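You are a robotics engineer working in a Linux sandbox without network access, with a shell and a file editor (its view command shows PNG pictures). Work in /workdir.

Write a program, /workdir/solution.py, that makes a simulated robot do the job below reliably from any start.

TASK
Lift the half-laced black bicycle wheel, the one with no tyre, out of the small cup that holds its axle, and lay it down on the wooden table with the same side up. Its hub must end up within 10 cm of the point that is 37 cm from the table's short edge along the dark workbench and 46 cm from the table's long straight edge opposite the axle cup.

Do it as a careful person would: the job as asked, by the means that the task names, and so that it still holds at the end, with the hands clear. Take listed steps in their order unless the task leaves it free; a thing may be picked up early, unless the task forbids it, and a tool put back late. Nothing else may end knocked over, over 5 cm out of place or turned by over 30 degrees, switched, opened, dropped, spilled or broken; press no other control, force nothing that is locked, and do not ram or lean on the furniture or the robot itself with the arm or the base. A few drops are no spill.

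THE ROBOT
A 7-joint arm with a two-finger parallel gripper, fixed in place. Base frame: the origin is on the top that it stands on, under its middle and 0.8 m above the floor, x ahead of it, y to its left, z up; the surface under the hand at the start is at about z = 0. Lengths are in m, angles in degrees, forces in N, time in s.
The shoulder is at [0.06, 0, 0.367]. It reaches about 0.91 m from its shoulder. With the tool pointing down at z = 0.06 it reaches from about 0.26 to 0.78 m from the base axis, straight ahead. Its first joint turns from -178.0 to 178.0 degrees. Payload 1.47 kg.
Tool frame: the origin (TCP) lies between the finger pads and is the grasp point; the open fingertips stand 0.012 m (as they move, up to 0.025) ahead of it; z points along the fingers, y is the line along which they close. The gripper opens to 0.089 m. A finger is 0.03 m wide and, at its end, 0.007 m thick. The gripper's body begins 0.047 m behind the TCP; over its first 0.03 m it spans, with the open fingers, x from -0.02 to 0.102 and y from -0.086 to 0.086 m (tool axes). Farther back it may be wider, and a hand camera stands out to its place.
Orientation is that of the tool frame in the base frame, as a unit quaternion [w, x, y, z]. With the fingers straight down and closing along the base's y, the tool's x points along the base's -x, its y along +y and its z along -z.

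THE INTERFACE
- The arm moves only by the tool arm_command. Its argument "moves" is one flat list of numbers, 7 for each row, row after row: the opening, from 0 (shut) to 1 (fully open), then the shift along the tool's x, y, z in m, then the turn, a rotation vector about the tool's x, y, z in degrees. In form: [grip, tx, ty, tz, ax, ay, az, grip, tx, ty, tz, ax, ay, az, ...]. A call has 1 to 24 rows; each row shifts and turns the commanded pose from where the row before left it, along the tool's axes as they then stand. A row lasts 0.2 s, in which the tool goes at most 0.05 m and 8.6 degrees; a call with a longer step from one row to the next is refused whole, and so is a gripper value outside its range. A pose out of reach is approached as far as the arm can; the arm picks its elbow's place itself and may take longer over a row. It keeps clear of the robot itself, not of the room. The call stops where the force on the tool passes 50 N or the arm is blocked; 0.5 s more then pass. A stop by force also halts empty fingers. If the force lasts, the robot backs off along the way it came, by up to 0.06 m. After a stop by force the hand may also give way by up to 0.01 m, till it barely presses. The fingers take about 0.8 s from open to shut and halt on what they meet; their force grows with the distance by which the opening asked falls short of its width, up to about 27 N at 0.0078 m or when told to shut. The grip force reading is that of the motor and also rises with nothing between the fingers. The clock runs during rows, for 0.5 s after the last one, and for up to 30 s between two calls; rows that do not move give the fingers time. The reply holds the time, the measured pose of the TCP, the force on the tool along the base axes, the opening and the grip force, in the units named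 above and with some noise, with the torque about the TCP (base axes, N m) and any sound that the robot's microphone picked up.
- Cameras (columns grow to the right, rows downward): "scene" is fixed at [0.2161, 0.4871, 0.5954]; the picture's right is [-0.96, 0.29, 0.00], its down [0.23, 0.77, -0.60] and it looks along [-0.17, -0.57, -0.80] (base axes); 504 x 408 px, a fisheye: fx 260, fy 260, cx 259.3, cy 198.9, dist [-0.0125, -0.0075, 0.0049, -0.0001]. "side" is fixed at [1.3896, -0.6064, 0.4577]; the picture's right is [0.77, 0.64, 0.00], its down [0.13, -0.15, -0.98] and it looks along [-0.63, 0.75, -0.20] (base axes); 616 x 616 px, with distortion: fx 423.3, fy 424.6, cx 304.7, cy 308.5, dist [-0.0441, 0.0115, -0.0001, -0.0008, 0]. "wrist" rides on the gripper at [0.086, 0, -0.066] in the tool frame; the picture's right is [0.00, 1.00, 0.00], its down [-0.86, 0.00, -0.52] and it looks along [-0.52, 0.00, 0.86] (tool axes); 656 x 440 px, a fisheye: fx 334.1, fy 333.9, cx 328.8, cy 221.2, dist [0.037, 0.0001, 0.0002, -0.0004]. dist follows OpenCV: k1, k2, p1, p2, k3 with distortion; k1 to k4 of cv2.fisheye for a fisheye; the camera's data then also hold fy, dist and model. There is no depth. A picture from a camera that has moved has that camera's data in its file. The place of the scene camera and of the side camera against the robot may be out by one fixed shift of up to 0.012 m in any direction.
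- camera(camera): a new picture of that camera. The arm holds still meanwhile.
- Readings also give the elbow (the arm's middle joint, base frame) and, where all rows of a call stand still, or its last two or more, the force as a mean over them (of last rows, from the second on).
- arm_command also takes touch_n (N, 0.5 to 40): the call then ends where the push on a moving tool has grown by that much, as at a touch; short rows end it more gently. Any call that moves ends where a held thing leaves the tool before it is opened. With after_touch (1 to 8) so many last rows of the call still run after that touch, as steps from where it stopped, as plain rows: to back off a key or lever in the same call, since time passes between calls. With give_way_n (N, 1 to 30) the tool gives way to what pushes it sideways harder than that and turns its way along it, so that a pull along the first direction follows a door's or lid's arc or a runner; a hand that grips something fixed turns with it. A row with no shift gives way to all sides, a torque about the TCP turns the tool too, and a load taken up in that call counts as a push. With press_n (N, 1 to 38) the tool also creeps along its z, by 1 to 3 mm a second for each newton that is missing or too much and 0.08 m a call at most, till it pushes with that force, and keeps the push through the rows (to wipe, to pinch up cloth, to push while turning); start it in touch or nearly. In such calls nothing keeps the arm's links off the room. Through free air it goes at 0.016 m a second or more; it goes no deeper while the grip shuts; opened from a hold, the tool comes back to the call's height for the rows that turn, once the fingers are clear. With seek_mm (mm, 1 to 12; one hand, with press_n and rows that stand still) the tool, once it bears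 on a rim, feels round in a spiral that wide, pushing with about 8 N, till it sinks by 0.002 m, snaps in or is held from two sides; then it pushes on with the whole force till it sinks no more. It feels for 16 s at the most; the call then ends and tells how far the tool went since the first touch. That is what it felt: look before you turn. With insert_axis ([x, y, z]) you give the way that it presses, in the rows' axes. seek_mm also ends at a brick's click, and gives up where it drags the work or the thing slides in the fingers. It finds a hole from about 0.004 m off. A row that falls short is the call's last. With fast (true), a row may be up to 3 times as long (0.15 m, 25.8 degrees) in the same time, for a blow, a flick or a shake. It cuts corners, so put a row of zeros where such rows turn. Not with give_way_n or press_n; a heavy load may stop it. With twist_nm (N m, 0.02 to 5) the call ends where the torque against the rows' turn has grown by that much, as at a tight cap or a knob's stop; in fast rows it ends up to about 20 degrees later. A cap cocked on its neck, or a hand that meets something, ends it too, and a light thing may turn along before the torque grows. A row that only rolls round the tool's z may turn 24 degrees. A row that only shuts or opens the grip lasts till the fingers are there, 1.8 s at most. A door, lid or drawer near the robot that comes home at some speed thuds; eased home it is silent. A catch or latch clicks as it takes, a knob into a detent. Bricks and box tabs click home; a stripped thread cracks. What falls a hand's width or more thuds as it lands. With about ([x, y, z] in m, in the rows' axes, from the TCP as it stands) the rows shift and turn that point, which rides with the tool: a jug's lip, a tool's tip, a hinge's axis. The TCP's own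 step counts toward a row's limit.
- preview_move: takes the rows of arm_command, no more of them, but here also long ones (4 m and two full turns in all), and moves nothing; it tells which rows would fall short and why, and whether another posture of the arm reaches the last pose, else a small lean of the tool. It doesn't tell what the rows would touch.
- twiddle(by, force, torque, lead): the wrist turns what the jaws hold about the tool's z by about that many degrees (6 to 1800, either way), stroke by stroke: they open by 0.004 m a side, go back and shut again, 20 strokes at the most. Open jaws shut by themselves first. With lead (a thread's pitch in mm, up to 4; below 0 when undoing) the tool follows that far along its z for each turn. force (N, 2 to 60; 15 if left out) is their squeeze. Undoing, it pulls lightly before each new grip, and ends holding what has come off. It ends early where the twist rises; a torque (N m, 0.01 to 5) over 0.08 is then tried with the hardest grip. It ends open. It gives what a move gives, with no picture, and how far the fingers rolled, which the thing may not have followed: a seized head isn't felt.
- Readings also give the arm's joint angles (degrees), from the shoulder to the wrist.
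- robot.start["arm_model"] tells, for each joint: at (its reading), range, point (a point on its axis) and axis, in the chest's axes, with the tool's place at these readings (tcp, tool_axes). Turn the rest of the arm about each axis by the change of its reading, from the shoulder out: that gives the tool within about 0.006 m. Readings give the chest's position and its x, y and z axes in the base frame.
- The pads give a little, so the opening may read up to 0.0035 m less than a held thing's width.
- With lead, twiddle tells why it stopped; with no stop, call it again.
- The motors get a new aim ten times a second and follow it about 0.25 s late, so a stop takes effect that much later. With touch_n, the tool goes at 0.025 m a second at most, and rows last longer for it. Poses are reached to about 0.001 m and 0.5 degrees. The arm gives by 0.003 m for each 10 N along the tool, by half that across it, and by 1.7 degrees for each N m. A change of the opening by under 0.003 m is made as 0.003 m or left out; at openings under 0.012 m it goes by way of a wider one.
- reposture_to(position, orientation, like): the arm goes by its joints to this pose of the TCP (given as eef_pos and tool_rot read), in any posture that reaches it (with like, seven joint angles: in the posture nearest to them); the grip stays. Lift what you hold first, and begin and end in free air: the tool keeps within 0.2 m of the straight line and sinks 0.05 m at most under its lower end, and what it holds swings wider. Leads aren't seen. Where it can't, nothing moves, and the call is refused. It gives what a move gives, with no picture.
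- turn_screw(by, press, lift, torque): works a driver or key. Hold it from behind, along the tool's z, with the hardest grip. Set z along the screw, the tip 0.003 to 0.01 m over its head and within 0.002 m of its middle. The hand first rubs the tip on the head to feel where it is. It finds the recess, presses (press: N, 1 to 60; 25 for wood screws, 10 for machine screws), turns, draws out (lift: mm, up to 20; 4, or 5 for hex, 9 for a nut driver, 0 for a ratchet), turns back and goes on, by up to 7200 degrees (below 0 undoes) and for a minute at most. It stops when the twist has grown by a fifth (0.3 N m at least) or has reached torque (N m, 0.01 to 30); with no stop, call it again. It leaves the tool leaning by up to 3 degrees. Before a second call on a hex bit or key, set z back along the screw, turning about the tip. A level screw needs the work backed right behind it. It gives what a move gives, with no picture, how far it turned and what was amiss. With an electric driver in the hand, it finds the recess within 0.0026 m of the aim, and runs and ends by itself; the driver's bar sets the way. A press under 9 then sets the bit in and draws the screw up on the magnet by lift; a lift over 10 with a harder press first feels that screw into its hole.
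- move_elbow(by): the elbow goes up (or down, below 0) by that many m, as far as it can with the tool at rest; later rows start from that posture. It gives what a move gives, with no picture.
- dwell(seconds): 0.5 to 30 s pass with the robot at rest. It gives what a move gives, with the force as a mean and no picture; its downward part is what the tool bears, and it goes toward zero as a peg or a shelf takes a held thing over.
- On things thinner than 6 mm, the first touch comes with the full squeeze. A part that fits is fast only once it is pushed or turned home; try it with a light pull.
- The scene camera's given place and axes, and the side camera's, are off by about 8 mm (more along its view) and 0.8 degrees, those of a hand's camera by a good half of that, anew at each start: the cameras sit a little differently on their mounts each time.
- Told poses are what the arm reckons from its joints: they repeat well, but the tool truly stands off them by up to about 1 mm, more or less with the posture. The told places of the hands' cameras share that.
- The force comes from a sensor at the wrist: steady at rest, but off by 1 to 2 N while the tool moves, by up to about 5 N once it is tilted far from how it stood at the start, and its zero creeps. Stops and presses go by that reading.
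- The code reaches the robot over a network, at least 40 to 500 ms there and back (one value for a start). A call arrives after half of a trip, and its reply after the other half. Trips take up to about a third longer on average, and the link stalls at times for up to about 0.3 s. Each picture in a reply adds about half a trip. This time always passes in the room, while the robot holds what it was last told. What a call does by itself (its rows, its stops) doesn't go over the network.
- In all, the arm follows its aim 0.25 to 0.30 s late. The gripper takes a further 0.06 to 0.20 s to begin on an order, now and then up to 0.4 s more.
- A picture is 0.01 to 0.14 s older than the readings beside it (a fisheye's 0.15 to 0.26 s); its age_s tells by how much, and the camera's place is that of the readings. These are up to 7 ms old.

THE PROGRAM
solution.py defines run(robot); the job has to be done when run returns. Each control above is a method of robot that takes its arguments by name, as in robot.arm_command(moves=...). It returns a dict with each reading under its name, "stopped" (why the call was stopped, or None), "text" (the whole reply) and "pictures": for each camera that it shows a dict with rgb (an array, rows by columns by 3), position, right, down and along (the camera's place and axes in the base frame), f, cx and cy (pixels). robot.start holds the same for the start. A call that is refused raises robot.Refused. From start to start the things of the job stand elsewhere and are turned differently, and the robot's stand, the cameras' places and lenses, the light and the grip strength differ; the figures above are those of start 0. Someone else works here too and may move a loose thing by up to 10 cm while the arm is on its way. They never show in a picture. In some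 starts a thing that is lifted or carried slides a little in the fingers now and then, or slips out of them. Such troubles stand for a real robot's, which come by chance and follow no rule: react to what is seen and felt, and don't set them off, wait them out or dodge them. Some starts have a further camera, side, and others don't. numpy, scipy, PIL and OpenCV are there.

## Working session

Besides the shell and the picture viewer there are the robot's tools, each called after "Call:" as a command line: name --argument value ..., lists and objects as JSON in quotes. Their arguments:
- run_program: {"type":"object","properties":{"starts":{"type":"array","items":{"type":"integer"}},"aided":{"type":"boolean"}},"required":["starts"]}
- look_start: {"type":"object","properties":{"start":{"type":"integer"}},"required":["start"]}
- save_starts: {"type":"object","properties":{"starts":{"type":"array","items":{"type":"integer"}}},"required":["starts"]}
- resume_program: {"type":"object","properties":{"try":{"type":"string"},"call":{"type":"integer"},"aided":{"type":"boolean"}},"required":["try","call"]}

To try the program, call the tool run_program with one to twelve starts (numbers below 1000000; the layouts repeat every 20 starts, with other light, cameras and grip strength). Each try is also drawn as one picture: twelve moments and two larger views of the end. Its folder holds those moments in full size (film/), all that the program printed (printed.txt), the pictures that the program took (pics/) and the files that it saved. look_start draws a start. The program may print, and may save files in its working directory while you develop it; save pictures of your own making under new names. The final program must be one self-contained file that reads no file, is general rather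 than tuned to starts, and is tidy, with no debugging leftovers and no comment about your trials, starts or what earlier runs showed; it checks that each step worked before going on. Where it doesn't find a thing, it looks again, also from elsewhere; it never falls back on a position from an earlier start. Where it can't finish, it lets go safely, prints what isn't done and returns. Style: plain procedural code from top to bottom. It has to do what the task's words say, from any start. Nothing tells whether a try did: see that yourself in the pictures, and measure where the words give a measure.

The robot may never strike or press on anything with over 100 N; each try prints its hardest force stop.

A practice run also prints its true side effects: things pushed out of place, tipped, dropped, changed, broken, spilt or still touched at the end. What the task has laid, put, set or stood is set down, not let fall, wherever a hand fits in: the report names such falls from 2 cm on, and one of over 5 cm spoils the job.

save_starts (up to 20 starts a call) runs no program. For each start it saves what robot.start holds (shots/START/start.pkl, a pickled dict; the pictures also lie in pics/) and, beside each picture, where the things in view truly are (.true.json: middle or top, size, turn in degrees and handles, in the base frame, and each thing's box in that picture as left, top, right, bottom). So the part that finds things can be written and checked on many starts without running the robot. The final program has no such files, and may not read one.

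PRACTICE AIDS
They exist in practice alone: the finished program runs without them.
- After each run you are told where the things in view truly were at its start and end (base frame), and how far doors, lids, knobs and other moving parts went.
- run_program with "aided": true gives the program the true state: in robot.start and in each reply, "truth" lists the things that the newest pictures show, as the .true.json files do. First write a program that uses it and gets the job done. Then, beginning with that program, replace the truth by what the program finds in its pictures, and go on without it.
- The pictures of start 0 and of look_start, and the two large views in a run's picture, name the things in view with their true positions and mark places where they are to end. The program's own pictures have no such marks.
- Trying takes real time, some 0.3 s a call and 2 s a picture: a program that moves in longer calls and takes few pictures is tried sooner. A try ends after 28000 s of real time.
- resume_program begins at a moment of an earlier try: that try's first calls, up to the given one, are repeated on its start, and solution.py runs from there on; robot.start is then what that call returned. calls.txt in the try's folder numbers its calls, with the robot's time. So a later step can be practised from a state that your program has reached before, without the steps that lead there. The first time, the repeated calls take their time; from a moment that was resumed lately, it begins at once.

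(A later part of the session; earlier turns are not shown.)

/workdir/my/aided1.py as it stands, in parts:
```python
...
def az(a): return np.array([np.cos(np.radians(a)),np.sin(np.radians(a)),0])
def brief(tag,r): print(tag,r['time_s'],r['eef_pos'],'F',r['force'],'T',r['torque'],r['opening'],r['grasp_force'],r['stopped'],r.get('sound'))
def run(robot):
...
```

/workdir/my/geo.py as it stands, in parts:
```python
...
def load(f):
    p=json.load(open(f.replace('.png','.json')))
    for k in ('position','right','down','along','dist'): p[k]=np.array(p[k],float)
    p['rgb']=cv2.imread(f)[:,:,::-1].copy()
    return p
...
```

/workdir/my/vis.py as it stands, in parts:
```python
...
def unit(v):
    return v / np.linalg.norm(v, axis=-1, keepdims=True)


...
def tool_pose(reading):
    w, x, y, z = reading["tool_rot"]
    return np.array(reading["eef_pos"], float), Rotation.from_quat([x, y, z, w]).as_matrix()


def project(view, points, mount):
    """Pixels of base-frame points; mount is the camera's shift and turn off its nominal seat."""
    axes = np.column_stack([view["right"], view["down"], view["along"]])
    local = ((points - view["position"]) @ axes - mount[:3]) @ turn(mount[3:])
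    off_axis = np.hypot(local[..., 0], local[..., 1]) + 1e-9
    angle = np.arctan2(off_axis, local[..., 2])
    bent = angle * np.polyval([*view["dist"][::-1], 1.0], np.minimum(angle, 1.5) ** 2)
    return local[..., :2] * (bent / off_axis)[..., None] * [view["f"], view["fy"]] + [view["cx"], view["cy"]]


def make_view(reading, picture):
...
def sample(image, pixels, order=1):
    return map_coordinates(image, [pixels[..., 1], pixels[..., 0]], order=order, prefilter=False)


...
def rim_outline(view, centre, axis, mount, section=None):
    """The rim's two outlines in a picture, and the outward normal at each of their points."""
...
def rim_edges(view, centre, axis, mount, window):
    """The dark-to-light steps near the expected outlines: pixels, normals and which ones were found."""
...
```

View /workdir/my/a.png

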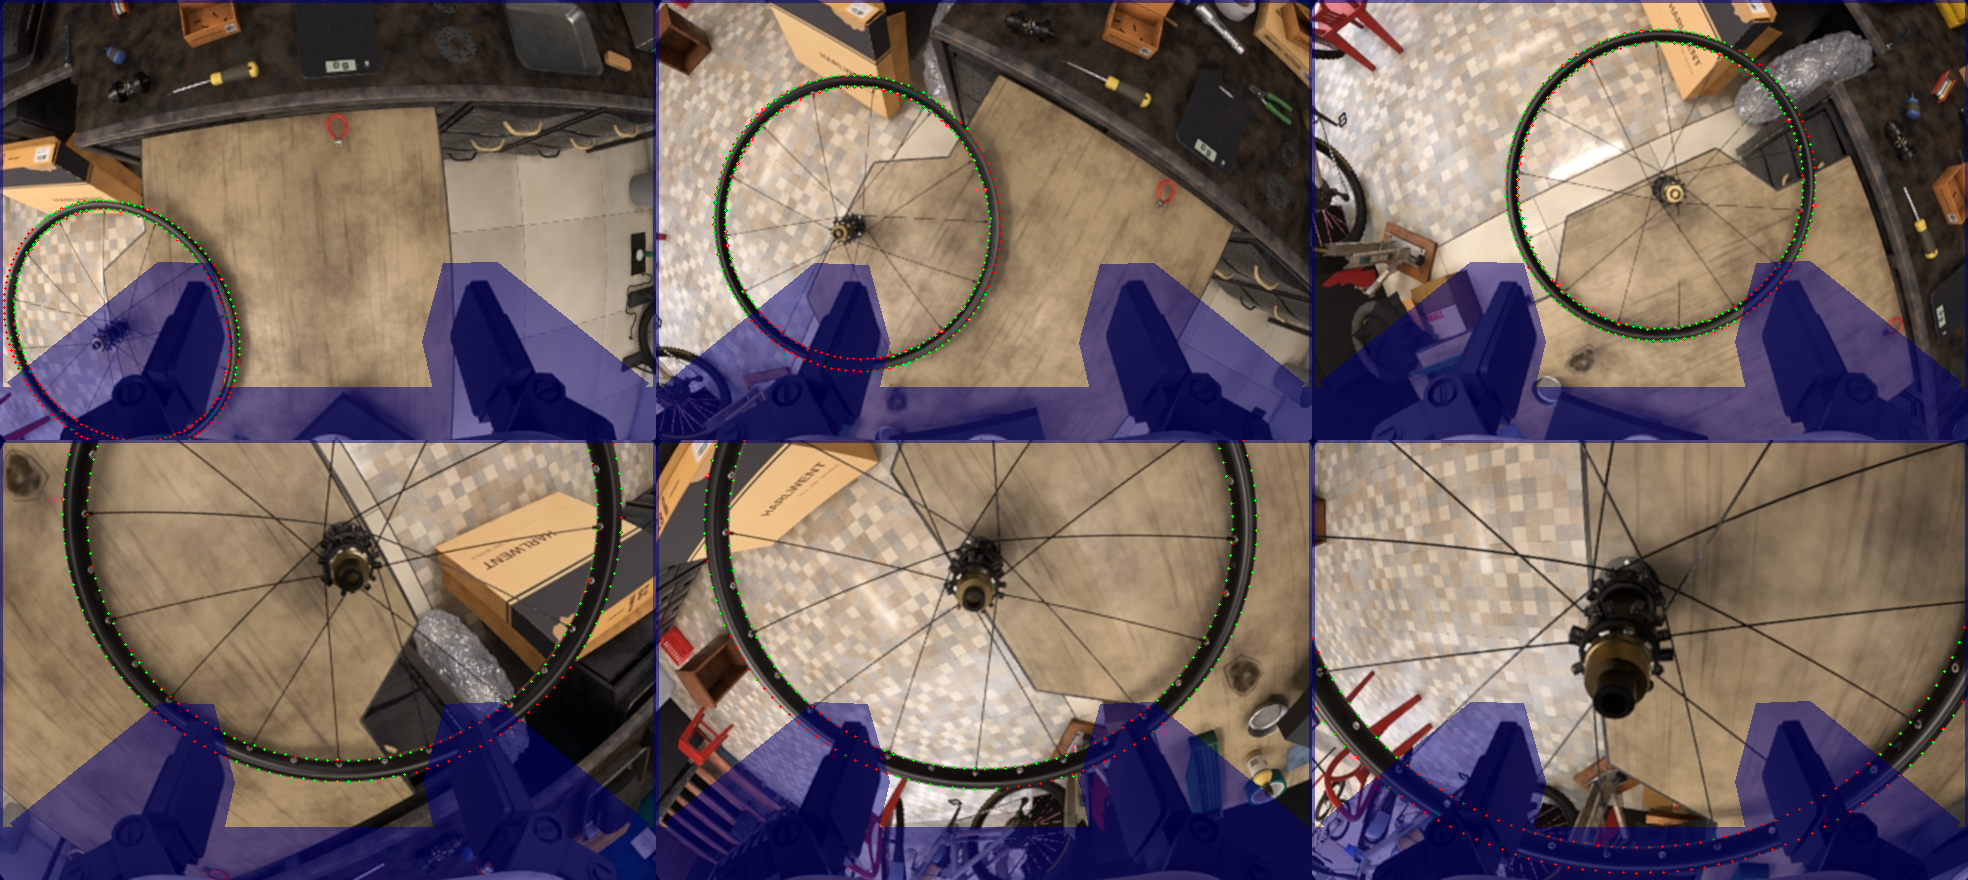

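```bash
cd /workdir; cat > my/t5.py <<'E'
import sys,pickle,glob,time; sys.path.insert(0,'my')
import vis
from vis import *
np.set_printoptions(precision=2,suppress=True,linewidth=200)
res=pickle.load(open('my/fits.pkl','rb'))
D=[]
for f,c,c2,a2,m2 in res:
    V=[make_view(*o) for o in pickle.load(open(f,'rb'))[2]]
    D.append((c,V,[rim_edges(v,c2,a2,m2,3) for v in V],m2))
def sec(s):
    ro,w,rs,ri,wi=s
    return np.array([[ro,w],[ro,-w],[rs,-w],[ri,-wi],[ri,wi],[rs,w]])
def one(g,m,d):
    c,V,E,_=d; a=unit(np.array([g[6],g[7],1]))
    r=[]
    for v,(px,no,fo,_) in zip(V,E):
        r.append(((rim_outline(v,c+g[5]*a,a,m,sec(g[:5]))[0]-px+g[8:10]*100)*no).sum(1)[fo])
    e=np.concatenate(r)
    return np.concatenate([np.sign(e)*np.sqrt(np.log1p((e/.7)**2)),m/np.array([.002]*3+[.004]*3)])
def cost(x): return np.concatenate([one(x[:10],x[10+6*i:16+6*i],d) for i,d in enumerate(D)])
x=np.concatenate([[.3175,.015,.305,.297,.005,0,-.137,-.137,0,0]]+[d[3] for d in D])
r=least_squares(cost,x,x_scale=.01,max_nfev=25)
print(r.cost,(cost(x)**2).sum()/2); print(r.x[:6]*1e3,r.x[6:8],r.x[8:10]*100)
M=r.x[10:].reshape(-1,6); print(np.c_[M[:,:3]*1e3,np.degrees(M[:,3:])]); print(M.mean(0)*1e3,M.std(0)*1e3)
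E
time python3 my/t5.py
```

```text
2034.0228447168672 5919.481542540083
[317.46  14.23 303.49 298.47   4.78   0.66] [-0.14 -0.14] [-1.23 -2.05]
[[ -1.78  -3.59   0.18   0.03  -0.37  -0.03]
 [  3.37  -1.46  -0.63  -0.17   0.23  -0.22]
 [ -2.65   0.08 -10.75   0.52  -0.8   -0.56]
 [  0.4    3.19  -0.27  -0.22  -0.52   0.49]
 [ -1.71   0.94  -5.26   0.79   0.1   -0.  ]
 [  2.54   1.51  -2.43  -0.5    0.32  -0.28]
 [ -0.34  -5.83   4.74   0.04  -0.43   0.83]
 [  3.8   -5.17 -11.69   0.23  -0.63  -0.25]
 [ -1.13  -4.03  -8.12   0.2   -0.59   0.16]
 [ -2.11  -0.2    0.25   0.2   -0.25   0.54]
 [  0.42   1.91 -10.21  -0.06  -0.13   0.01]
 [ -2.41  -1.25  -4.71  -0.07  -0.6    0.06]]
[-0.13 -1.16 -4.08  1.45 -5.33  1.08] [2.18 2.8  5.02 5.7  6.07 6.6 ]
real	0m35.863s
user	0m39.454s
sys	0m0.220s
```

```bash
cd /workdir; sed -i 's/^RIM_SECTION = .*/RIM_SECTION = np.array([[0.3175, 0.0143], [0.3175, -0.0143], [0.3035, -0.0143], [0.2985, -0.005], [0.2985, 0.005], [0.3035, 0.0143]])/' my/vis.py
cat >> my/vis.py <<'E'


CELL = 0.005
GRID = np.stack(np.meshgrid(np.arange(-0.5, 1.5, CELL), np.arange(-1.0, 1.0, CELL), [0.0]), -1)[:, :, 0]


def top_down(views, mount):
    """The pictures laid onto the plane of the table top, NaN where they show nothing."""
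    layers = []
    for view in views:
        pixels = project(view, GRID, mount).astype(np.float32)
        layer = cv2.remap(cv2.GaussianBlur(view["rgb"].astype(np.float32), (0, 0), 1.0), pixels, None, cv2.INTER_LINEAR)
        layer[sample(view["clear"], pixels, 0) == 0] = np.nan
        layers.append(layer)
    return np.array(layers)
E
cat > my/t6.py <<'E'
import sys,pickle,glob,time; sys.path.insert(0,'my')
from vis import *
res=pickle.load(open('my/fits.pkl','rb'))
rows=[]
for f,c,c2,a2,m2 in [res[i] for i in (3,8,10,2)]:
    V=[make_view(*o) for o in pickle.load(open(f,'rb'))[2]]
    L=top_down(V[:3],m2)+8
    ims=[]
    for l in L[:2]:
        ch=np.log(l[...,0]/l[...,2])
        ims.append(np.nan_to_num(l[...,::-1]-8).astype(np.uint8))
        ims.append(cv2.applyColorMap(np.clip(np.nan_to_num(ch)*300,0,255).astype(np.uint8),cv2.COLORMAP_TURBO))
    rows.append(np.hstack([i[::-1][60:,60:340] for i in ims]))
im=np.vstack([np.hstack(rows[:2]),np.hstack(rows[2:])])
cv2.imwrite('my/a.png',im)
E
python3 my/t6.py
```

```text
(no output)
```

View /workdir/my/a.png

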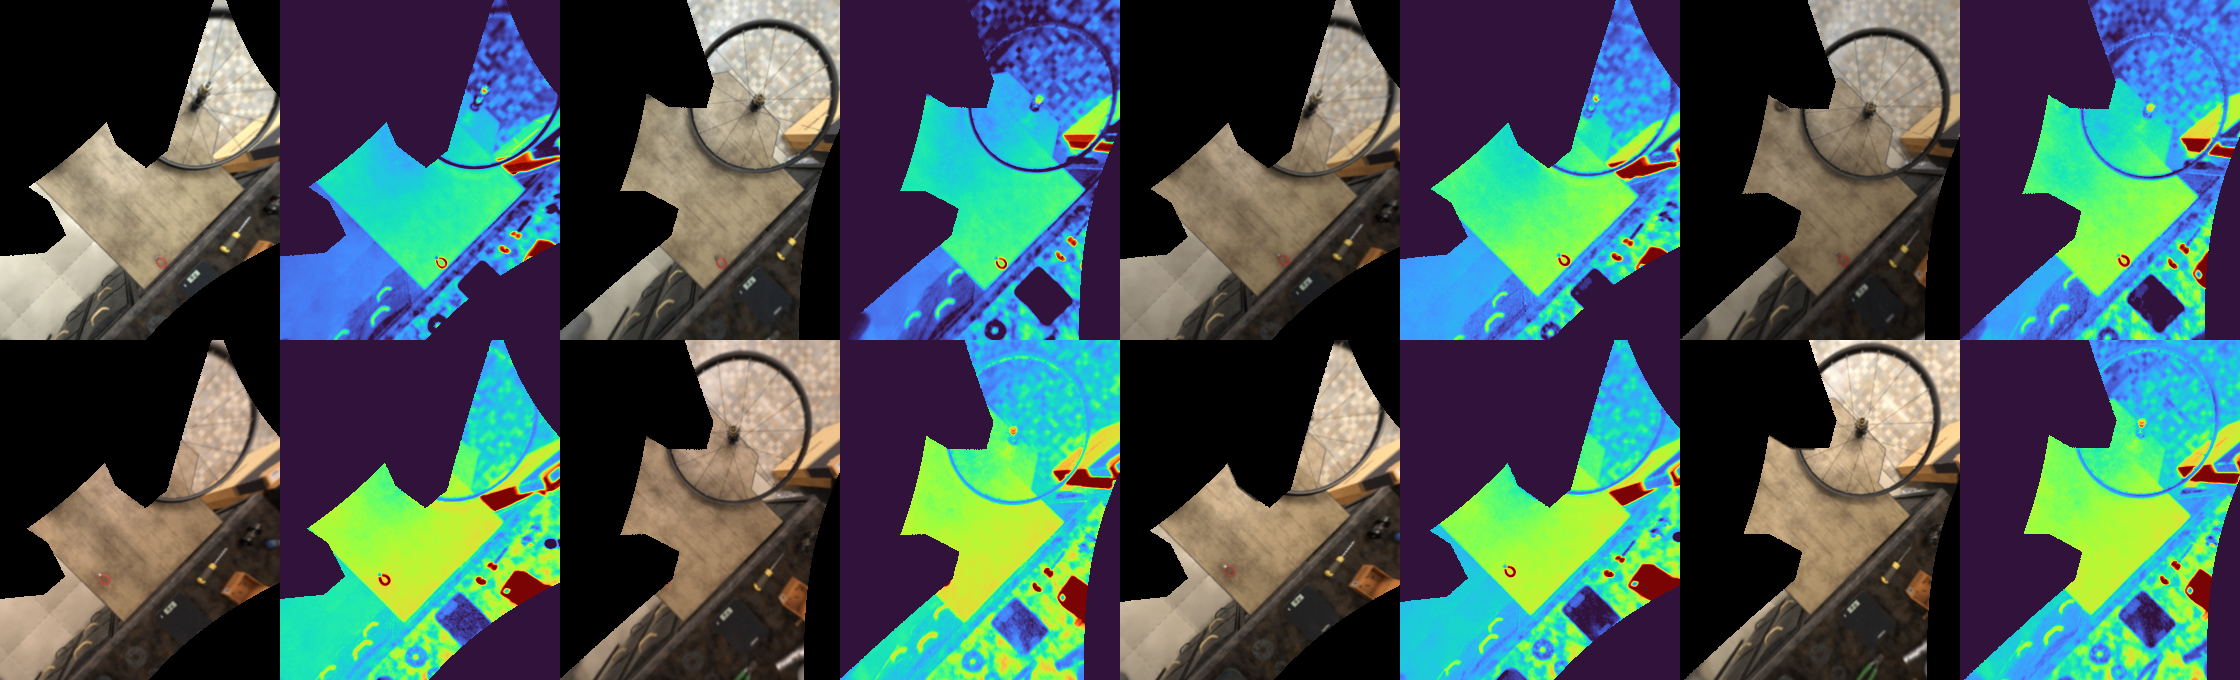

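```bash
cd /workdir; cat > solution.py <<'E'
"""Lift the bicycle wheel out of its axle cup and lay it on the table, same side up.

The wrist camera finds the rim and the table's edges. The hand takes the hub by
its brass freehub body, carries the wheel low over the table and sets it down by feel.
"""
import cv2
import numpy as np
from scipy.ndimage import map_coordinates, maximum_filter
from scipy.optimize import least_squares
from scipy.spatial.transform import Rotation

UP = np.array([0.0, 0.0, 1.0])
OPEN, SHUT = 1.0, 0.0

# The task.
FROM_SHORT_EDGE = 0.37
FROM_LONG_EDGE = 0.46
ACCEPTED_MISS = 0.07                # the task allows 0.10; the rest is left for measuring errors

# The wheel. Lengths along the axle count upward from the middle of the rim.
RIM_OUTER = 0.3175
RIM_MID = 0.308
RIM_SECTION = np.array([[RIM_OUTER, 0.0143], [0.3035, 0.0143], [0.2985, 0.005],
                        [0.2985, -0.005], [0.3035, -0.0143], [RIM_OUTER, -0.0143]])
AXLE_END = 0.074
GRASP_POINT = 0.059                 # the pads then cover the freehub body, clear of the flange
FREEHUB_WIDTHS = (0.028, 0.039)
LEAST_WEIGHT = 5.0
REST_HEIGHT = 0.076                 # of the middle, when the wheel rests on its axle's end and its rim
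REST_TILT = np.radians(11.0)
LIFT = 0.03                         # clears the cup and flat tools

# The robot.
SHOULDER = np.array([0.06, 0.0, 0.0])
BASE_PLATE = np.array([[-0.20, -0.135], [0.145, 0.25]])
CAMERA_TILT = np.radians(31.0)
MOUNT_SPREAD = np.array([0.002, 0.002, 0.003, 0.004, 0.004, 0.004])
FULL_OPENING = 0.089
SURVEY_POSES = [[(-60, 0.48), (-20, 0.48), (20, 0.48)],         # bearing in degrees, reach
                [(40, 0.40), (0, 0.60), (-40, 0.58), (-90, 0.42)]]

# The top-down map of the table.
CELL = 0.005
MAP_ORIGIN = np.array([-0.5, -1.0, 0.0])
MAP_POINTS = MAP_ORIGIN + CELL * np.stack(np.meshgrid(np.arange(400), np.arange(400), [0]), -1)[:, :, 0]


# ---------------------------------------------------------------- geometry

def unit(vector):
    return vector / np.linalg.norm(vector, axis=-1, keepdims=True)


def heading(angle):
    return np.stack([np.cos(angle), np.sin(angle), np.zeros_like(angle)], -1)


def bearing(vector):
    return np.arctan2(vector[1], vector[0])


def turn(rotation_vector):
    return Rotation.from_rotvec(rotation_vector).as_matrix()


def leaning(angle, tilt=REST_TILT):
    """The axle's direction when the wheel's low side lies at that bearing."""
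    return np.cos(tilt) * UP + np.sin(tilt) * heading(angle)


def tool_axes(fingers, camera_side):
    x = unit(camera_side - fingers * (camera_side @ fingers))
    return np.column_stack([x, np.cross(fingers, x), fingers])


def tool_pose(reading):
    w, x, y, z = reading["tool_rot"]
    return np.array(reading["eef_pos"], float), Rotation.from_quat([x, y, z, w]).as_matrix()


def project(view, points, mount):
    """Fisheye pixels of base-frame points; mount is the camera's shift and turn off its told place."""
    axes = np.column_stack([view["right"], view["down"], view["along"]])
    local = ((points - view["position"]) @ axes - mount[:3]) @ turn(mount[3:])
    off_axis = np.hypot(local[..., 0], local[..., 1]) + 1e-9
    angle = np.arctan2(off_axis, local[..., 2])
    bent = angle * np.polyval([*view["dist"][::-1], 1.0], np.minimum(angle, 1.5) ** 2)
    return local[..., :2] * (bent / off_axis)[..., None] * [view["f"], view["fy"]] + [view["cx"], view["cy"]]


def sample(image, pixels, order=1, outside=0.0):
    return map_coordinates(image, [pixels[..., 1], pixels[..., 0]], order=order, cval=outside)


def make_view(reading, picture):
    """A wrist picture with its grey values and a mask of what the open hand doesn't hide."""
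    view = dict(picture)
    view["grey"] = cv2.GaussianBlur(view["rgb"].astype(np.float32).mean(2), (0, 0), 0.8)
    view["clear"] = np.zeros(view["grey"].shape, np.uint8)
    view["clear"][3:int(0.88 * len(view["clear"])), 3:-3] = 1
    position, axes = tool_pose(reading)
    for side in (-1, 1):
        finger = np.array([[x, side * y, z] for x in (-0.02, 0.018)
                           for y, z in ((0.04, 0.016), (0.056, 0.016), (0.04, -0.04), (0.064, -0.04))])
        outline = project(view, position + finger @ axes.T, np.zeros(6))
        cv2.fillConvexPoly(view["clear"], cv2.convexHull(outline.astype(np.int32)), 0)
    return view


# ---------------------------------------------------------------- finding the wheel

def radial_directions(axis, count):
    first = unit(np.cross([0.0, 1.0, 0.0], axis))
    angles = np.linspace(0, 2 * np.pi, count, endpoint=False)[:, None]
    return np.cos(angles) * first + np.sin(angles) * np.cross(axis, first)


def search_rim(views, mount):
    """Rough middle and axis of the resting wheel: the pose that best covers a thin dark ring."""
    bands = []
    for view in views:
        grey = cv2.medianBlur(view["grey"], 5)
        around = cv2.morphologyEx(grey, cv2.MORPH_CLOSE, np.ones((25, 25), np.uint8))
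        bands.append(np.clip(2 * (around - grey) / (around + 20), 0, 1) * view["clear"])
    centres = np.array([[x, y, REST_HEIGHT] for x in np.arange(0.2, 0.95, 0.012)
                        for y in np.arange(-0.7, 0.7, 0.012)])
    axes = [UP] + [leaning(angle) for angle in np.radians(np.arange(0, 360, 30))]
    scores = np.zeros((len(axes), len(centres)))
    for score, axis in zip(scores, axes):
        rings = centres[:, None] + RIM_MID * radial_directions(axis, 32)
        for view, band in zip(views, bands):
            score += sample(band, project(view, rings, mount), 0).mean(1)
    best_axis, best_centre = np.unravel_index(scores.argmax(), scores.shape)
    return centres[best_centre], axes[best_axis]


def rim_outline(view, centre, axis, mount):
    """Pixels along the rim's inner and outer outline, and the normals that point off the rim."""
    radial = radial_directions(axis, 120)
    middle = project(view, centre + RIM_MID * radial, mount)
    normal = unit(np.roll(middle, 1, 0) - np.roll(middle, -1, 0))[:, ::-1] * [1, -1]
    corners = centre + RIM_SECTION[:, :1, None] * radial + RIM_SECTION[:, 1:, None] * axis
    reach = ((project(view, corners, mount) - middle) * normal).sum(-1)
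    points = [middle + normal * extreme[:, None] for extreme in (reach.max(0), reach.min(0))]
    return np.vstack(points), np.vstack([normal, -normal])


def rim_edges(view, centre, axis, mount, window):
    """The strongest dark-to-light step within window pixels of each point of the expected outlines."""
    points, normals = rim_outline(view, centre, axis, mount)
    pixels = points[:, None] + np.arange(-window - 1, window + 1.1, 0.5)[:, None] * normals[:, None]
    profile = sample(view["grey"], pixels)
    step = profile[:, 4:] - profile[:, :-4]
    rows, peak = np.arange(len(step)), step.argmax(1)
    visible = sample(view["clear"], pixels, 0).all(1)
    strong = step[rows, peak] > 8 + 0.1 * profile[rows, peak]
    found = visible & strong & (peak > 0) & (peak < step.shape[1] - 1)
    return {"pixels": pixels[rows, peak + 2], "normals": normals, "found": found, "visible": visible}


def fit_rim(views, centre, axis, mount, calibrate=False):
    """The wheel's middle and axis from the rim's outlines, or None where they don't fit.

    With calibrate, the camera's mount is fitted too, which takes views from several sides.
    """
    def unpack(x):
        return x[:3], unit(np.append(x[3:5], 1.0)), x[5:] if calibrate else mount

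    def misfit(x, edges):
        gaps = [((rim_outline(view, *unpack(x))[0] - edge["pixels"]) * edge["normals"]).sum(1)[edge["found"]]
                for view, edge in zip(views, edges)]
        return np.concatenate(gaps)

    def cost(x, edges, scale):
        gaps = misfit(x, edges)
        terms = np.sign(gaps) * np.sqrt(np.log1p((gaps / scale) ** 2))
        if calibrate:
            return np.concatenate([terms, x[5:] / MOUNT_SPREAD, [(x[2] - REST_HEIGHT) / 0.0007]])
        return terms

    x = np.concatenate([centre, axis[:2] / axis[2], mount if calibrate else []])
    for window in (14, 10, 6, 4, 3):
        edges = [rim_edges(view, *unpack(x), window) for view in views]
        if sum(edge["found"].sum() for edge in edges) < 40:
            return None
        x = least_squares(cost, x, args=(edges, window / 3), x_scale=0.01, max_nfev=20).x
    centre, axis, mount = unpack(x)
    agreeing = (np.abs(misfit(x, edges)) < 2).sum() / sum(edge["visible"].sum() for edge in edges)
    if agreeing < 0.55 or abs(centre[2] - REST_HEIGHT) > 0.04 or axis[2] < np.cos(np.radians(25)):
        return None
    return {"centre": centre, "axis": axis, "mount": mount, "agree": agreeing}


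def same_pose(first, second, distance, degrees):
    return (np.linalg.norm(first["centre"] - second["centre"]) < distance
            and first["axis"] @ second["axis"] > np.cos(np.radians(degrees)))


# ---------------------------------------------------------------- finding the table

def map_table(views, mount):
    """Top-down maps of warmth (log red over blue) and log brightness; NaN where no picture shows them."""
    total, count = np.zeros(MAP_POINTS.shape), np.zeros(MAP_POINTS.shape[:2])
    for view in views:
        pixels = project(view, MAP_POINTS, mount).astype(np.float32)
        smooth = cv2.GaussianBlur(view["rgb"].astype(np.float32), (0, 0), 1.0)
        seen = sample(view["clear"], pixels, 0)
        total += np.log(cv2.remap(smooth, pixels, None, cv2.INTER_LINEAR) + 8) * seen[..., None]
        count += seen
    colour = total / np.where(count > 0, count, np.nan)[..., None]
    return colour[..., 0] - colour[..., 2], colour.mean(2)


def read_map(layer, points):
    return sample(layer, (points - MAP_ORIGIN)[..., :2] / CELL, outside=np.nan)


def find_table(views, cup, mount):
    """The goal, from the corner of the workbench's edge and the long edge far from the cup, or None.

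    The wood is warmer in colour than what lies beyond both edges, and brighter than the workbench.
    """
    warmth, brightness = map_table(views, mount)

    def drop(values, full, axis):
        step = np.roll(values, 2, axis) - np.roll(values, -2, axis)
        return np.clip(np.nan_to_num(step) / full, 0, 1)

    def mean_before(values, length, axis):
        count = int(length / CELL)
        sums = np.cumsum(values, axis)
        return np.maximum(sums - np.roll(sums, count, axis), 0) / count

    def best_corner(angle, side):
        to_bench, to_long = heading(angle), heading(angle + side * np.pi / 2)
        points = (cup * [1, 1, 0] + np.arange(-0.5, 1.0, CELL)[:, None, None] * to_bench
                  + np.arange(-0.1, 1.2, CELL)[None, :, None] * to_long)
        warm, bright = read_map(warmth, points), read_map(brightness, points)
        short_edge = mean_before(drop(warm, 0.25, 0) * drop(bright, 1.0, 0), 0.65, 1)
        long_edge = mean_before(drop(warm, 0.2, 1), 0.55, 0)
        score = np.sqrt(short_edge * long_edge)
        best = np.unravel_index(score.argmax(), score.shape)
        return {"score": score[best], "corner": points[best], "to_bench": to_bench, "to_long": to_long,
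                "angle": angle, "side": side}

    table = max((best_corner(angle, side) for angle in np.radians(np.arange(0, 360, 3)) for side in (-1, 1)),
                key=lambda corner: corner["score"])
    table = max((best_corner(table["angle"] + change, table["side"])
                 for change in np.radians(np.arange(-3, 3.1, 0.5))), key=lambda corner: corner["score"])
    if table["score"] < 0.35:
        return None
    table["goal"] = table["corner"] - FROM_SHORT_EDGE * table["to_bench"] - FROM_LONG_EDGE * table["to_long"]
    return table


def choose_spot(table):
    """The place nearest to the goal where the rim keeps off the robot's base plate and the workbench."""
    offsets = np.array([reach * heading(angle) for reach in np.arange(0, 0.046, 0.005)
                        for angle in np.radians(np.arange(0, 360, 10))])
    spots = table["goal"] + offsets
    to_plate = np.linalg.norm(spots[:, :2] - np.clip(spots[:, :2], *BASE_PLATE), axis=1)
    to_edge = (table["corner"] - spots) @ table["to_bench"]
    room = np.minimum(np.minimum(to_plate, to_edge) - RIM_OUTER, 0.04)
    return spots[np.argmax(room - 0.1 * np.linalg.norm(offsets, axis=1))]


def choose_lean(views, table, spot, mount):
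    """The bearing for the rim's low side: toward the long edge, or aside from it to find bare wood."""
    warmth, brightness = map_table(views, mount)
    wood = spot + 0.15 * heading(bearing(table["to_long"]) + np.linspace(-1.5, 1.5, 60))
    strange = ((np.abs(warmth - np.nanmedian(read_map(warmth, wood))) > 0.25)
               | (np.abs(brightness - np.nanmedian(read_map(brightness, wood))) > 0.6))
    cluttered = maximum_filter(strange, 9).astype(float)
    changes = np.radians(np.arange(-75, 76, 15))
    leans = bearing(table["to_long"]) + changes
    low_arcs = spot + RIM_MID * heading(leans[:, None] + np.radians(np.arange(-36, 37, 2)))
    clutter = np.nan_to_num(read_map(cluttered, low_arcs), nan=1.0).mean(1)
    return leans[np.argmin(clutter + 0.03 * np.abs(changes))]


# ---------------------------------------------------------------- moving

def send(arm, rows, **options):
    """Run rows at the present grip; tell whether all of them ran."""
    for first in range(0, len(rows), 24):
        moves = [float(value) for row in rows[first:first + 24] for value in (arm["grip"], *row)]
        arm["reading"] = arm["robot"].arm_command(moves=moves, **options)
        if arm["reading"]["stopped"]:
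            print("DBG stop", arm["reading"]["stopped"], arm["reading"]["eef_pos"], arm["reading"]["force"], arm["reading"]["opening"])
            return False
    return True


def move(arm, position, axes=None, step=0.04, degrees=8.0, **options):
    """Go straight to a pose, by at most step and degrees a row; tell whether nothing stopped the move."""
    start, start_axes = tool_pose(arm["reading"])
    rotation = np.zeros(3) if axes is None else Rotation.from_matrix(start_axes.T @ axes).as_rotvec()
    count = int(max(np.linalg.norm(position - start) / step, np.degrees(np.linalg.norm(rotation)) / degrees)) + 1
    rows = [[*((position - start) / count) @ start_axes @ turn(rotation * i / count), *np.degrees(rotation / count)]
            for i in range(count)]
    return send(arm, rows, **options)


def reach(arm, position, axes):
    """Move through free air, and check the arrival."""
    for _ in range(2):
        if not move(arm, position, axes):
            break
        arrived, arrived_axes = tool_pose(arm["reading"])
        if np.linalg.norm(arrived - position) < 0.01 and np.trace(arrived_axes.T @ axes) > 2.99:
            return
    raise RuntimeError(f"the arm did not get to {np.round(position, 2)}")


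def set_grip(arm, grip):
    arm["grip"] = grip
    send(arm, [np.zeros(6)])


def weigh(arm):
    """The downward load on the hand, in N."""
    arm["reading"] = arm["robot"].dwell(seconds=0.5)
    r = arm["reading"]; print("DBG weigh", r["time_s"], r["eef_pos"], r["force"], r["torque"], r["opening"], r["grasp_force"], r.get("sound"))
    return arm["empty_force"] - arm["reading"]["force"][2]


def look(arm, wait=0.5):
    arm["reading"] = arm["robot"].dwell(seconds=wait)
    return make_view(arm["reading"], arm["robot"].camera(camera="wrist")["pictures"]["wrist"])


def rise(arm, height):
    position, _ = tool_pose(arm["reading"])
    if position[2] < height and not move(arm, np.append(position[:2], height)):
        raise RuntimeError("the hand was stopped on its way up")


def survey(arm, poses):
    """Pictures straight down from high over the table, with the wrist joint in the middle of its range."""
    rise(arm, 0.40)
    views = []
    for degrees, distance in poses:
        outward = heading(np.radians(degrees))
        position = SHOULDER + distance * outward + 0.62 * UP
        axes = tool_axes(np.sin(CAMERA_TILT) * outward - np.cos(CAMERA_TILT) * UP, outward)
        if views:
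            reach(arm, position, axes)
        else:
            arm["reading"] = arm["robot"].reposture_to(
                position=position.tolist(), orientation=np.roll(Rotation.from_matrix(axes).as_quat(), 1).tolist(),
                like=[degrees, 0, 0, 90, 0, 60, 0])
            if arm["reading"]["stopped"]:
                raise RuntimeError("the arm was stopped on its way to look at the table")
        views.append(look(arm))
    return views


def hover(arm, wheel, roll, height):
    """Hold the hand on the axle's line, its camera side turned by roll from the outward direction."""
    centre, axis = wheel["centre"], wheel["axis"]
    outward = bearing(centre - SHOULDER)
    now = bearing(tool_pose(arm["reading"])[1][:, 0]) - outward
    across_middle = np.sin(now) * np.sin(roll) < 0
    for angle in [0.0, roll] if across_middle else [roll]:
        reach(arm, centre + (AXLE_END + height) * axis, tool_axes(-axis, heading(outward + angle)))


# ---------------------------------------------------------------- the steps of the job

def find_wheel(arm, calibrate=False):
    """Find the wheel from high up, then measure it from two opposite sides over its axle."""
    views = []
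    for poses in SURVEY_POSES:
        views += survey(arm, poses)
        wheel = fit_rim(views, *search_rim(views, arm["mount"]), arm["mount"], calibrate)
        print("DBG rough", wheel)
        if wheel is None:
            continue
        close_views = []
        for roll in (np.pi / 2, -np.pi / 2):
            hover(arm, wheel, roll, 0.18)
            close_views.append(look(arm))
        wheel = fit_rim(views + close_views, wheel["centre"], wheel["axis"], wheel["mount"], calibrate)
        print("DBG fine", wheel)
        if wheel is not None:
            arm["mount"] = wheel["mount"]
            return wheel, views
        views = []
    raise RuntimeError("the wheel was not found")


def look_at_wheel(arm, wheel, wait=0.5):
    """The wheel's pose in a new picture, if it is still about where it was."""
    return fit_rim([look(arm, wait)], wheel["centre"], wheel["axis"], arm["mount"])


def holds_freehub(arm):
    return FREEHUB_WIDTHS[0] < arm["reading"]["opening"] < FREEHUB_WIDTHS[1]


def grasp(arm, wheel, lean):
    """Take the freehub body from above; tell whether the fingers have it.

    They close along the lean that the wheel is to have, so that it cannot swing between the pads.
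    """
    outward = bearing(wheel["centre"] - SHOULDER)
    hover(arm, wheel, (lean - outward) % np.pi - np.pi / 2, 0.11)
    now = look_at_wheel(arm, wheel)
    print("DBG pregrasp", now)
    if now is None or not same_pose(wheel, now, 0.008, 2.0):
        return False
    axes = tool_axes(-wheel["axis"], tool_pose(arm["reading"])[1][:, 0])
    reach(arm, wheel["centre"] + (AXLE_END + 0.03) * wheel["axis"], axes)
    if not move(arm, wheel["centre"] + GRASP_POINT * wheel["axis"], axes, step=0.005, touch_n=5):
        return False
    arm["empty_force"] = 0.0
    arm["empty_force"] = -weigh(arm)
    set_grip(arm, SHUT)
    weigh(arm)
    return holds_freehub(arm)


def carry(arm, spot, lean):
    """Lift the held wheel and bring it over the spot; tell whether it is there and still held well."""
    start, start_axes = tool_pose(arm["reading"])
    lifted = start + LIFT * UP
    end = spot + (REST_HEIGHT + LIFT) * UP + GRASP_POINT * leaning(lean)
    end_axes = tool_axes(-leaning(lean), start_axes[:, 0])
    move(arm, lifted, step=0.005)
    if weigh(arm) < LEAST_WEIGHT or not holds_freehub(arm):
        return False
    rotation = Rotation.from_matrix(start_axes.T @ end_axes).as_rotvec()
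    legs = int(np.linalg.norm(end - lifted) / 0.12) + 1
    for share in np.arange(1, legs + 1) / legs:
        arrived = move(arm, lifted + share * (end - lifted), start_axes @ turn(share * rotation),
                       step=0.005, degrees=0.8, touch_n=6)
        if weigh(arm) < LEAST_WEIGHT or not holds_freehub(arm) or not arrived:
            return False
    return True


def set_down(arm):
    """Lower the hand until the table bears the wheel; tell whether it does."""
    if weigh(arm) > LEAST_WEIGHT:
        position, _ = tool_pose(arm["reading"])
        move(arm, np.append(position[:2], REST_HEIGHT + GRASP_POINT - 0.012), step=0.002, touch_n=4)
    for _ in range(15):
        load = weigh(arm)
        if load < 1.0:
            return True
        down = -UP @ tool_pose(arm["reading"])[1]
        send(arm, [[*(0.0005 + 0.00025 * load) * down, 0, 0, 0]])
    return False


def let_go(arm):
    """Open a little first, so that the fingers calm the nearly balanced wheel; then draw back along the axle."""
    if arm["grip"] != OPEN:
        if arm["reading"]["opening"] > 0.01:
            set_grip(arm, min(OPEN, (arm["reading"]["opening"] + 0.005) / FULL_OPENING))
            arm["reading"] = arm["robot"].dwell(seconds=2)
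        set_grip(arm, OPEN)
    position, axes = tool_pose(arm["reading"])
    if arm["reading"]["opening"] < 0.08 or not move(arm, position - 0.06 * axes[:, 2], step=0.01):
        raise RuntimeError("the hand did not come free of the wheel")
    rise(arm, 0.35)


def wait_for_rest(arm, wheel):
    """The wheel's pose once pictures some seconds apart agree, or None if it isn't seen there at rest."""
    wheel = look_at_wheel(arm, wheel)
    calm = 0
    for _ in range(15):
        before, wheel = wheel, wheel and look_at_wheel(arm, wheel, wait=1.5)
        print("DBG rest", wheel)
        if wheel is None:
            return None
        calm = calm + 1 if same_pose(before, wheel, 0.002, 0.5) else 0
        if calm == 2:
            return wheel
    return None


def lies_at(wheel, goal):
    """Whether the wheel rests on its axle's end and its rim, with the hub near the goal."""
    return (np.linalg.norm((wheel["centre"] - goal)[:2]) < ACCEPTED_MISS
            and abs(wheel["centre"][2] - REST_HEIGHT) < 0.01
            and abs(np.arccos(wheel["axis"][2]) - REST_TILT) < np.radians(3))


def move_wheel(arm):
    wheel, views = find_wheel(arm, calibrate=True)
    table = find_table(views, wheel["centre"], arm["mount"])
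    if table is None:
        views += survey(arm, SURVEY_POSES[1])
        table = find_table(views, wheel["centre"], arm["mount"])
    if table is None:
        raise RuntimeError("the table's edges were not found")
    spot = choose_spot(table)
    print("DBG table", table, spot)

    for _ in range(6):
        lean = choose_lean(views, table, spot, arm["mount"])
        print("DBG lean", np.degrees(lean))
        carried = grasp(arm, wheel, lean) and carry(arm, spot, lean)
        if arm["grip"] == SHUT and not set_down(arm):
            raise RuntimeError("the table did not take the wheel's weight")
        let_go(arm)
        wheel = wait_for_rest(arm, {"centre": spot + REST_HEIGHT * UP, "axis": leaning(lean)}) if carried else None
        if wheel is None or not lies_at(wheel, table["goal"]):
            wheel, views = find_wheel(arm)
            wheel = wait_for_rest(arm, wheel) or wheel
        if lies_at(wheel, table["goal"]):
            return np.linalg.norm((wheel["centre"] - table["goal"])[:2])
    raise RuntimeError("the wheel does not lie at its place after several attempts")


def run(robot):
    arm = {"robot": robot, "reading": robot.start, "grip": OPEN, "mount": np.zeros(6), "empty_force": 0.0}
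    try:
        miss = move_wheel(arm)
        print(f"Done: the wheel lies on the table, its hub {100 * miss:.1f} cm from the goal.")
    except (RuntimeError, robot.Refused) as trouble:
        print(f"Not done: the wheel is not known to lie at its place, because {trouble}.")
        if arm["grip"] != OPEN:
            set_down(arm)
            let_go(arm)
E
cat > my/t7.py <<'E'
import sys,pickle,glob,time; sys.path.insert(0,'.')
from solution import *
np.set_printoptions(precision=1,suppress=True,linewidth=200)
for f in sorted(glob.glob('runs/006_*/views.pkl')):
    c,tb,out=pickle.load(open(f,'rb')); V=[make_view(*o) for o in out]
    t=time.time(); m=np.zeros(6)
    w=fit_rim(V[:3],*search_rim(V[:3],m),m,True)
    w2=fit_rim(V[:5],w['centre'],w['axis'],w['mount'],True); t1=time.time()
    T=find_table(V[:3],w2['centre'],w2['mount']); g=tb+.25*heading(-np.pi/4)+.1*heading(np.pi/4)
    s=choose_spot(T); l=choose_lean(V[:3],T,s,w2['mount'])
    print(f[9:17],(w['centre']-c)*1e3,round(w['agree'],2),'|',(w2['centre']-c)*1e3,np.degrees(w2['axis'][:2]),round(w2['agree'],2),'| T',round(T['score'],2),round(np.degrees(T['angle']),1),(T['goal']-g)[:2]*1e3,(s-g)[:2]*1e3,round(np.degrees(l)),round(t1-t,1),round(time.time()-t1,1))
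E
python3 my/t7.py
```

```text
start0/v [-0.6  0.2 -0.9] 0.92 | [0.3 1.3 0.7] [-7.9 -7.8] 0.91 | T 0.87 315.0 [7.6 6.7] [7.6 6.7] -135 1.8 2.5
start14/ [-1.4  0.8 -0.9] 0.91 | [-0.  -0.3  0.5] [-7.8 -7.7] 0.9 | T 0.83 315.0 [3.7 7.6] [3.7 7.6] -135 1.9 2.5
start16/ [ 1.7 -6.  -1.5] 0.9 | [ 1.1 -0.9 -0.7] [-7.5 -7.6] 0.89 | T 0.87 315.0 [4.9 8. ] [4.9 8. ] -135 1.9 2.5
start18/ [-2.1  3.1 -1. ] 0.89 | [-0.5 -0.2  0. ] [-7.6 -7.7] 0.9 | T 0.89 315.0 [4.2 8.7] [4.2 8.7] -135 1.6 2.1
start2/v [ 0.8 -0.  -1.2] 0.9 | [ 0.4  0.9 -0.5] [-7.7 -7.7] 0.9 | T 0.78 315.0 [5.2 8.8] [28.7 17.4] -135 1.6 2.2
start35/ [-0.1  1.7 -1. ] 0.89 | [1.6 0.9 0.4] [-7.8 -7.9] 0.88 | T 0.68 315.0 [5.4 9.8] [49.7 17.6] -135 1.7 2.2
start4/v [-1.2  4.5 -0.7] 0.93 | [ 0.9 -0.5  0.8] [-7.7 -7.8] 0.92 | T 0.75 315.0 [5.7 8.4] [25.4 11.9] -135 1.6 2.2
start59/ [-1.   0.2 -1.5] 0.92 | [ 0.9 -0.8  0.2] [-7.8 -7.7] 0.91 | T 0.93 315.0 [4.7 8.1] [4.7 8.1] -135 1.7 2.2
start6/v [-1.3  2.9 -1.3] 0.86 | [0.6 1.8 0.4] [-7.6 -7.7] 0.89 | T 0.89 315.0 [7.8 6.2] [7.8 6.2] -135 1.6 2.1
start7/v [-0.2  1.9 -0.9] 0.93 | [ 1.2 -0.   0.7] [-7.8 -7.7] 0.92 | T 0.72 315.0 [4.9 8.9] [49.2 16.7] -135 1.7 2.1
start8/v [-1.8  2.  -1.4] 0.89 | [-0.9  2.3 -0.7] [-7.5 -7.8] 0.89 | T 0.74 315.5 [6.5 8.7] [30.  17.3] -134 1.6 2.4
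start9/v [ 0.1 -0.5 -1.2] 0.89 | [ 0.9 -0.   0.2] [-7.7 -7.8] 0.89 | T 0.71 315.0 [4.6 8.9] [48.9 16.8] -135 1.8 2.0
```

```bash
cd /workdir; python3 - <<'E'
s=open('solution.py').read()
s=s.replace("return np.clip(np.nan_to_num(step) / full, 0, 1)","return np.tanh(np.maximum(np.nan_to_num(step), 0) / full)")
s=s.replace("drop(warm, 0.25, 0) * drop(bright, 1.0, 0)","drop(warm, 0.2, 0) * drop(bright, 0.8, 0)").replace("drop(warm, 0.2, 1)","drop(warm, 0.15, 1)")
open('solution.py','w').write(s)
E
python3 my/t7.py | cut -d'|' -f3
```

```text
 T 0.75 315.0 [7.6 6.7] [7.6 6.7] -135 1.6 2.4
 T 0.71 315.0 [3.7 7.6] [3.7 7.6] -135 1.7 2.4
 T 0.75 315.0 [4.9 8. ] [4.9 8. ] -135 1.7 2.4
 T 0.77 315.0 [4.2 8.7] [4.2 8.7] -135 1.8 2.5
 T 0.69 315.0 [5.2 8.8] [28.7 17.4] -135 1.7 2.4
 T 0.61 315.0 [5.4 9.8] [49.7 17.6] -135 1.9 2.5
 T 0.66 315.0 [5.7 8.4] [25.4 11.9] -135 1.7 2.1
 T 0.8 315.0 [4.7 8.1] [4.7 8.1] -135 1.6 2.2
 T 0.76 315.5 [3.5 4.6] [3.5 4.6] -134 1.6 2.2
 T 0.63 315.0 [4.9 8.9] [49.2 16.7] -135 1.7 2.2
 T 0.67 315.5 [6.5 8.7] [30.  17.3] -134 1.6 2.3
 T 0.62 315.0 [4.6 8.9] [48.9 16.8] -135 1.7 2.2
```

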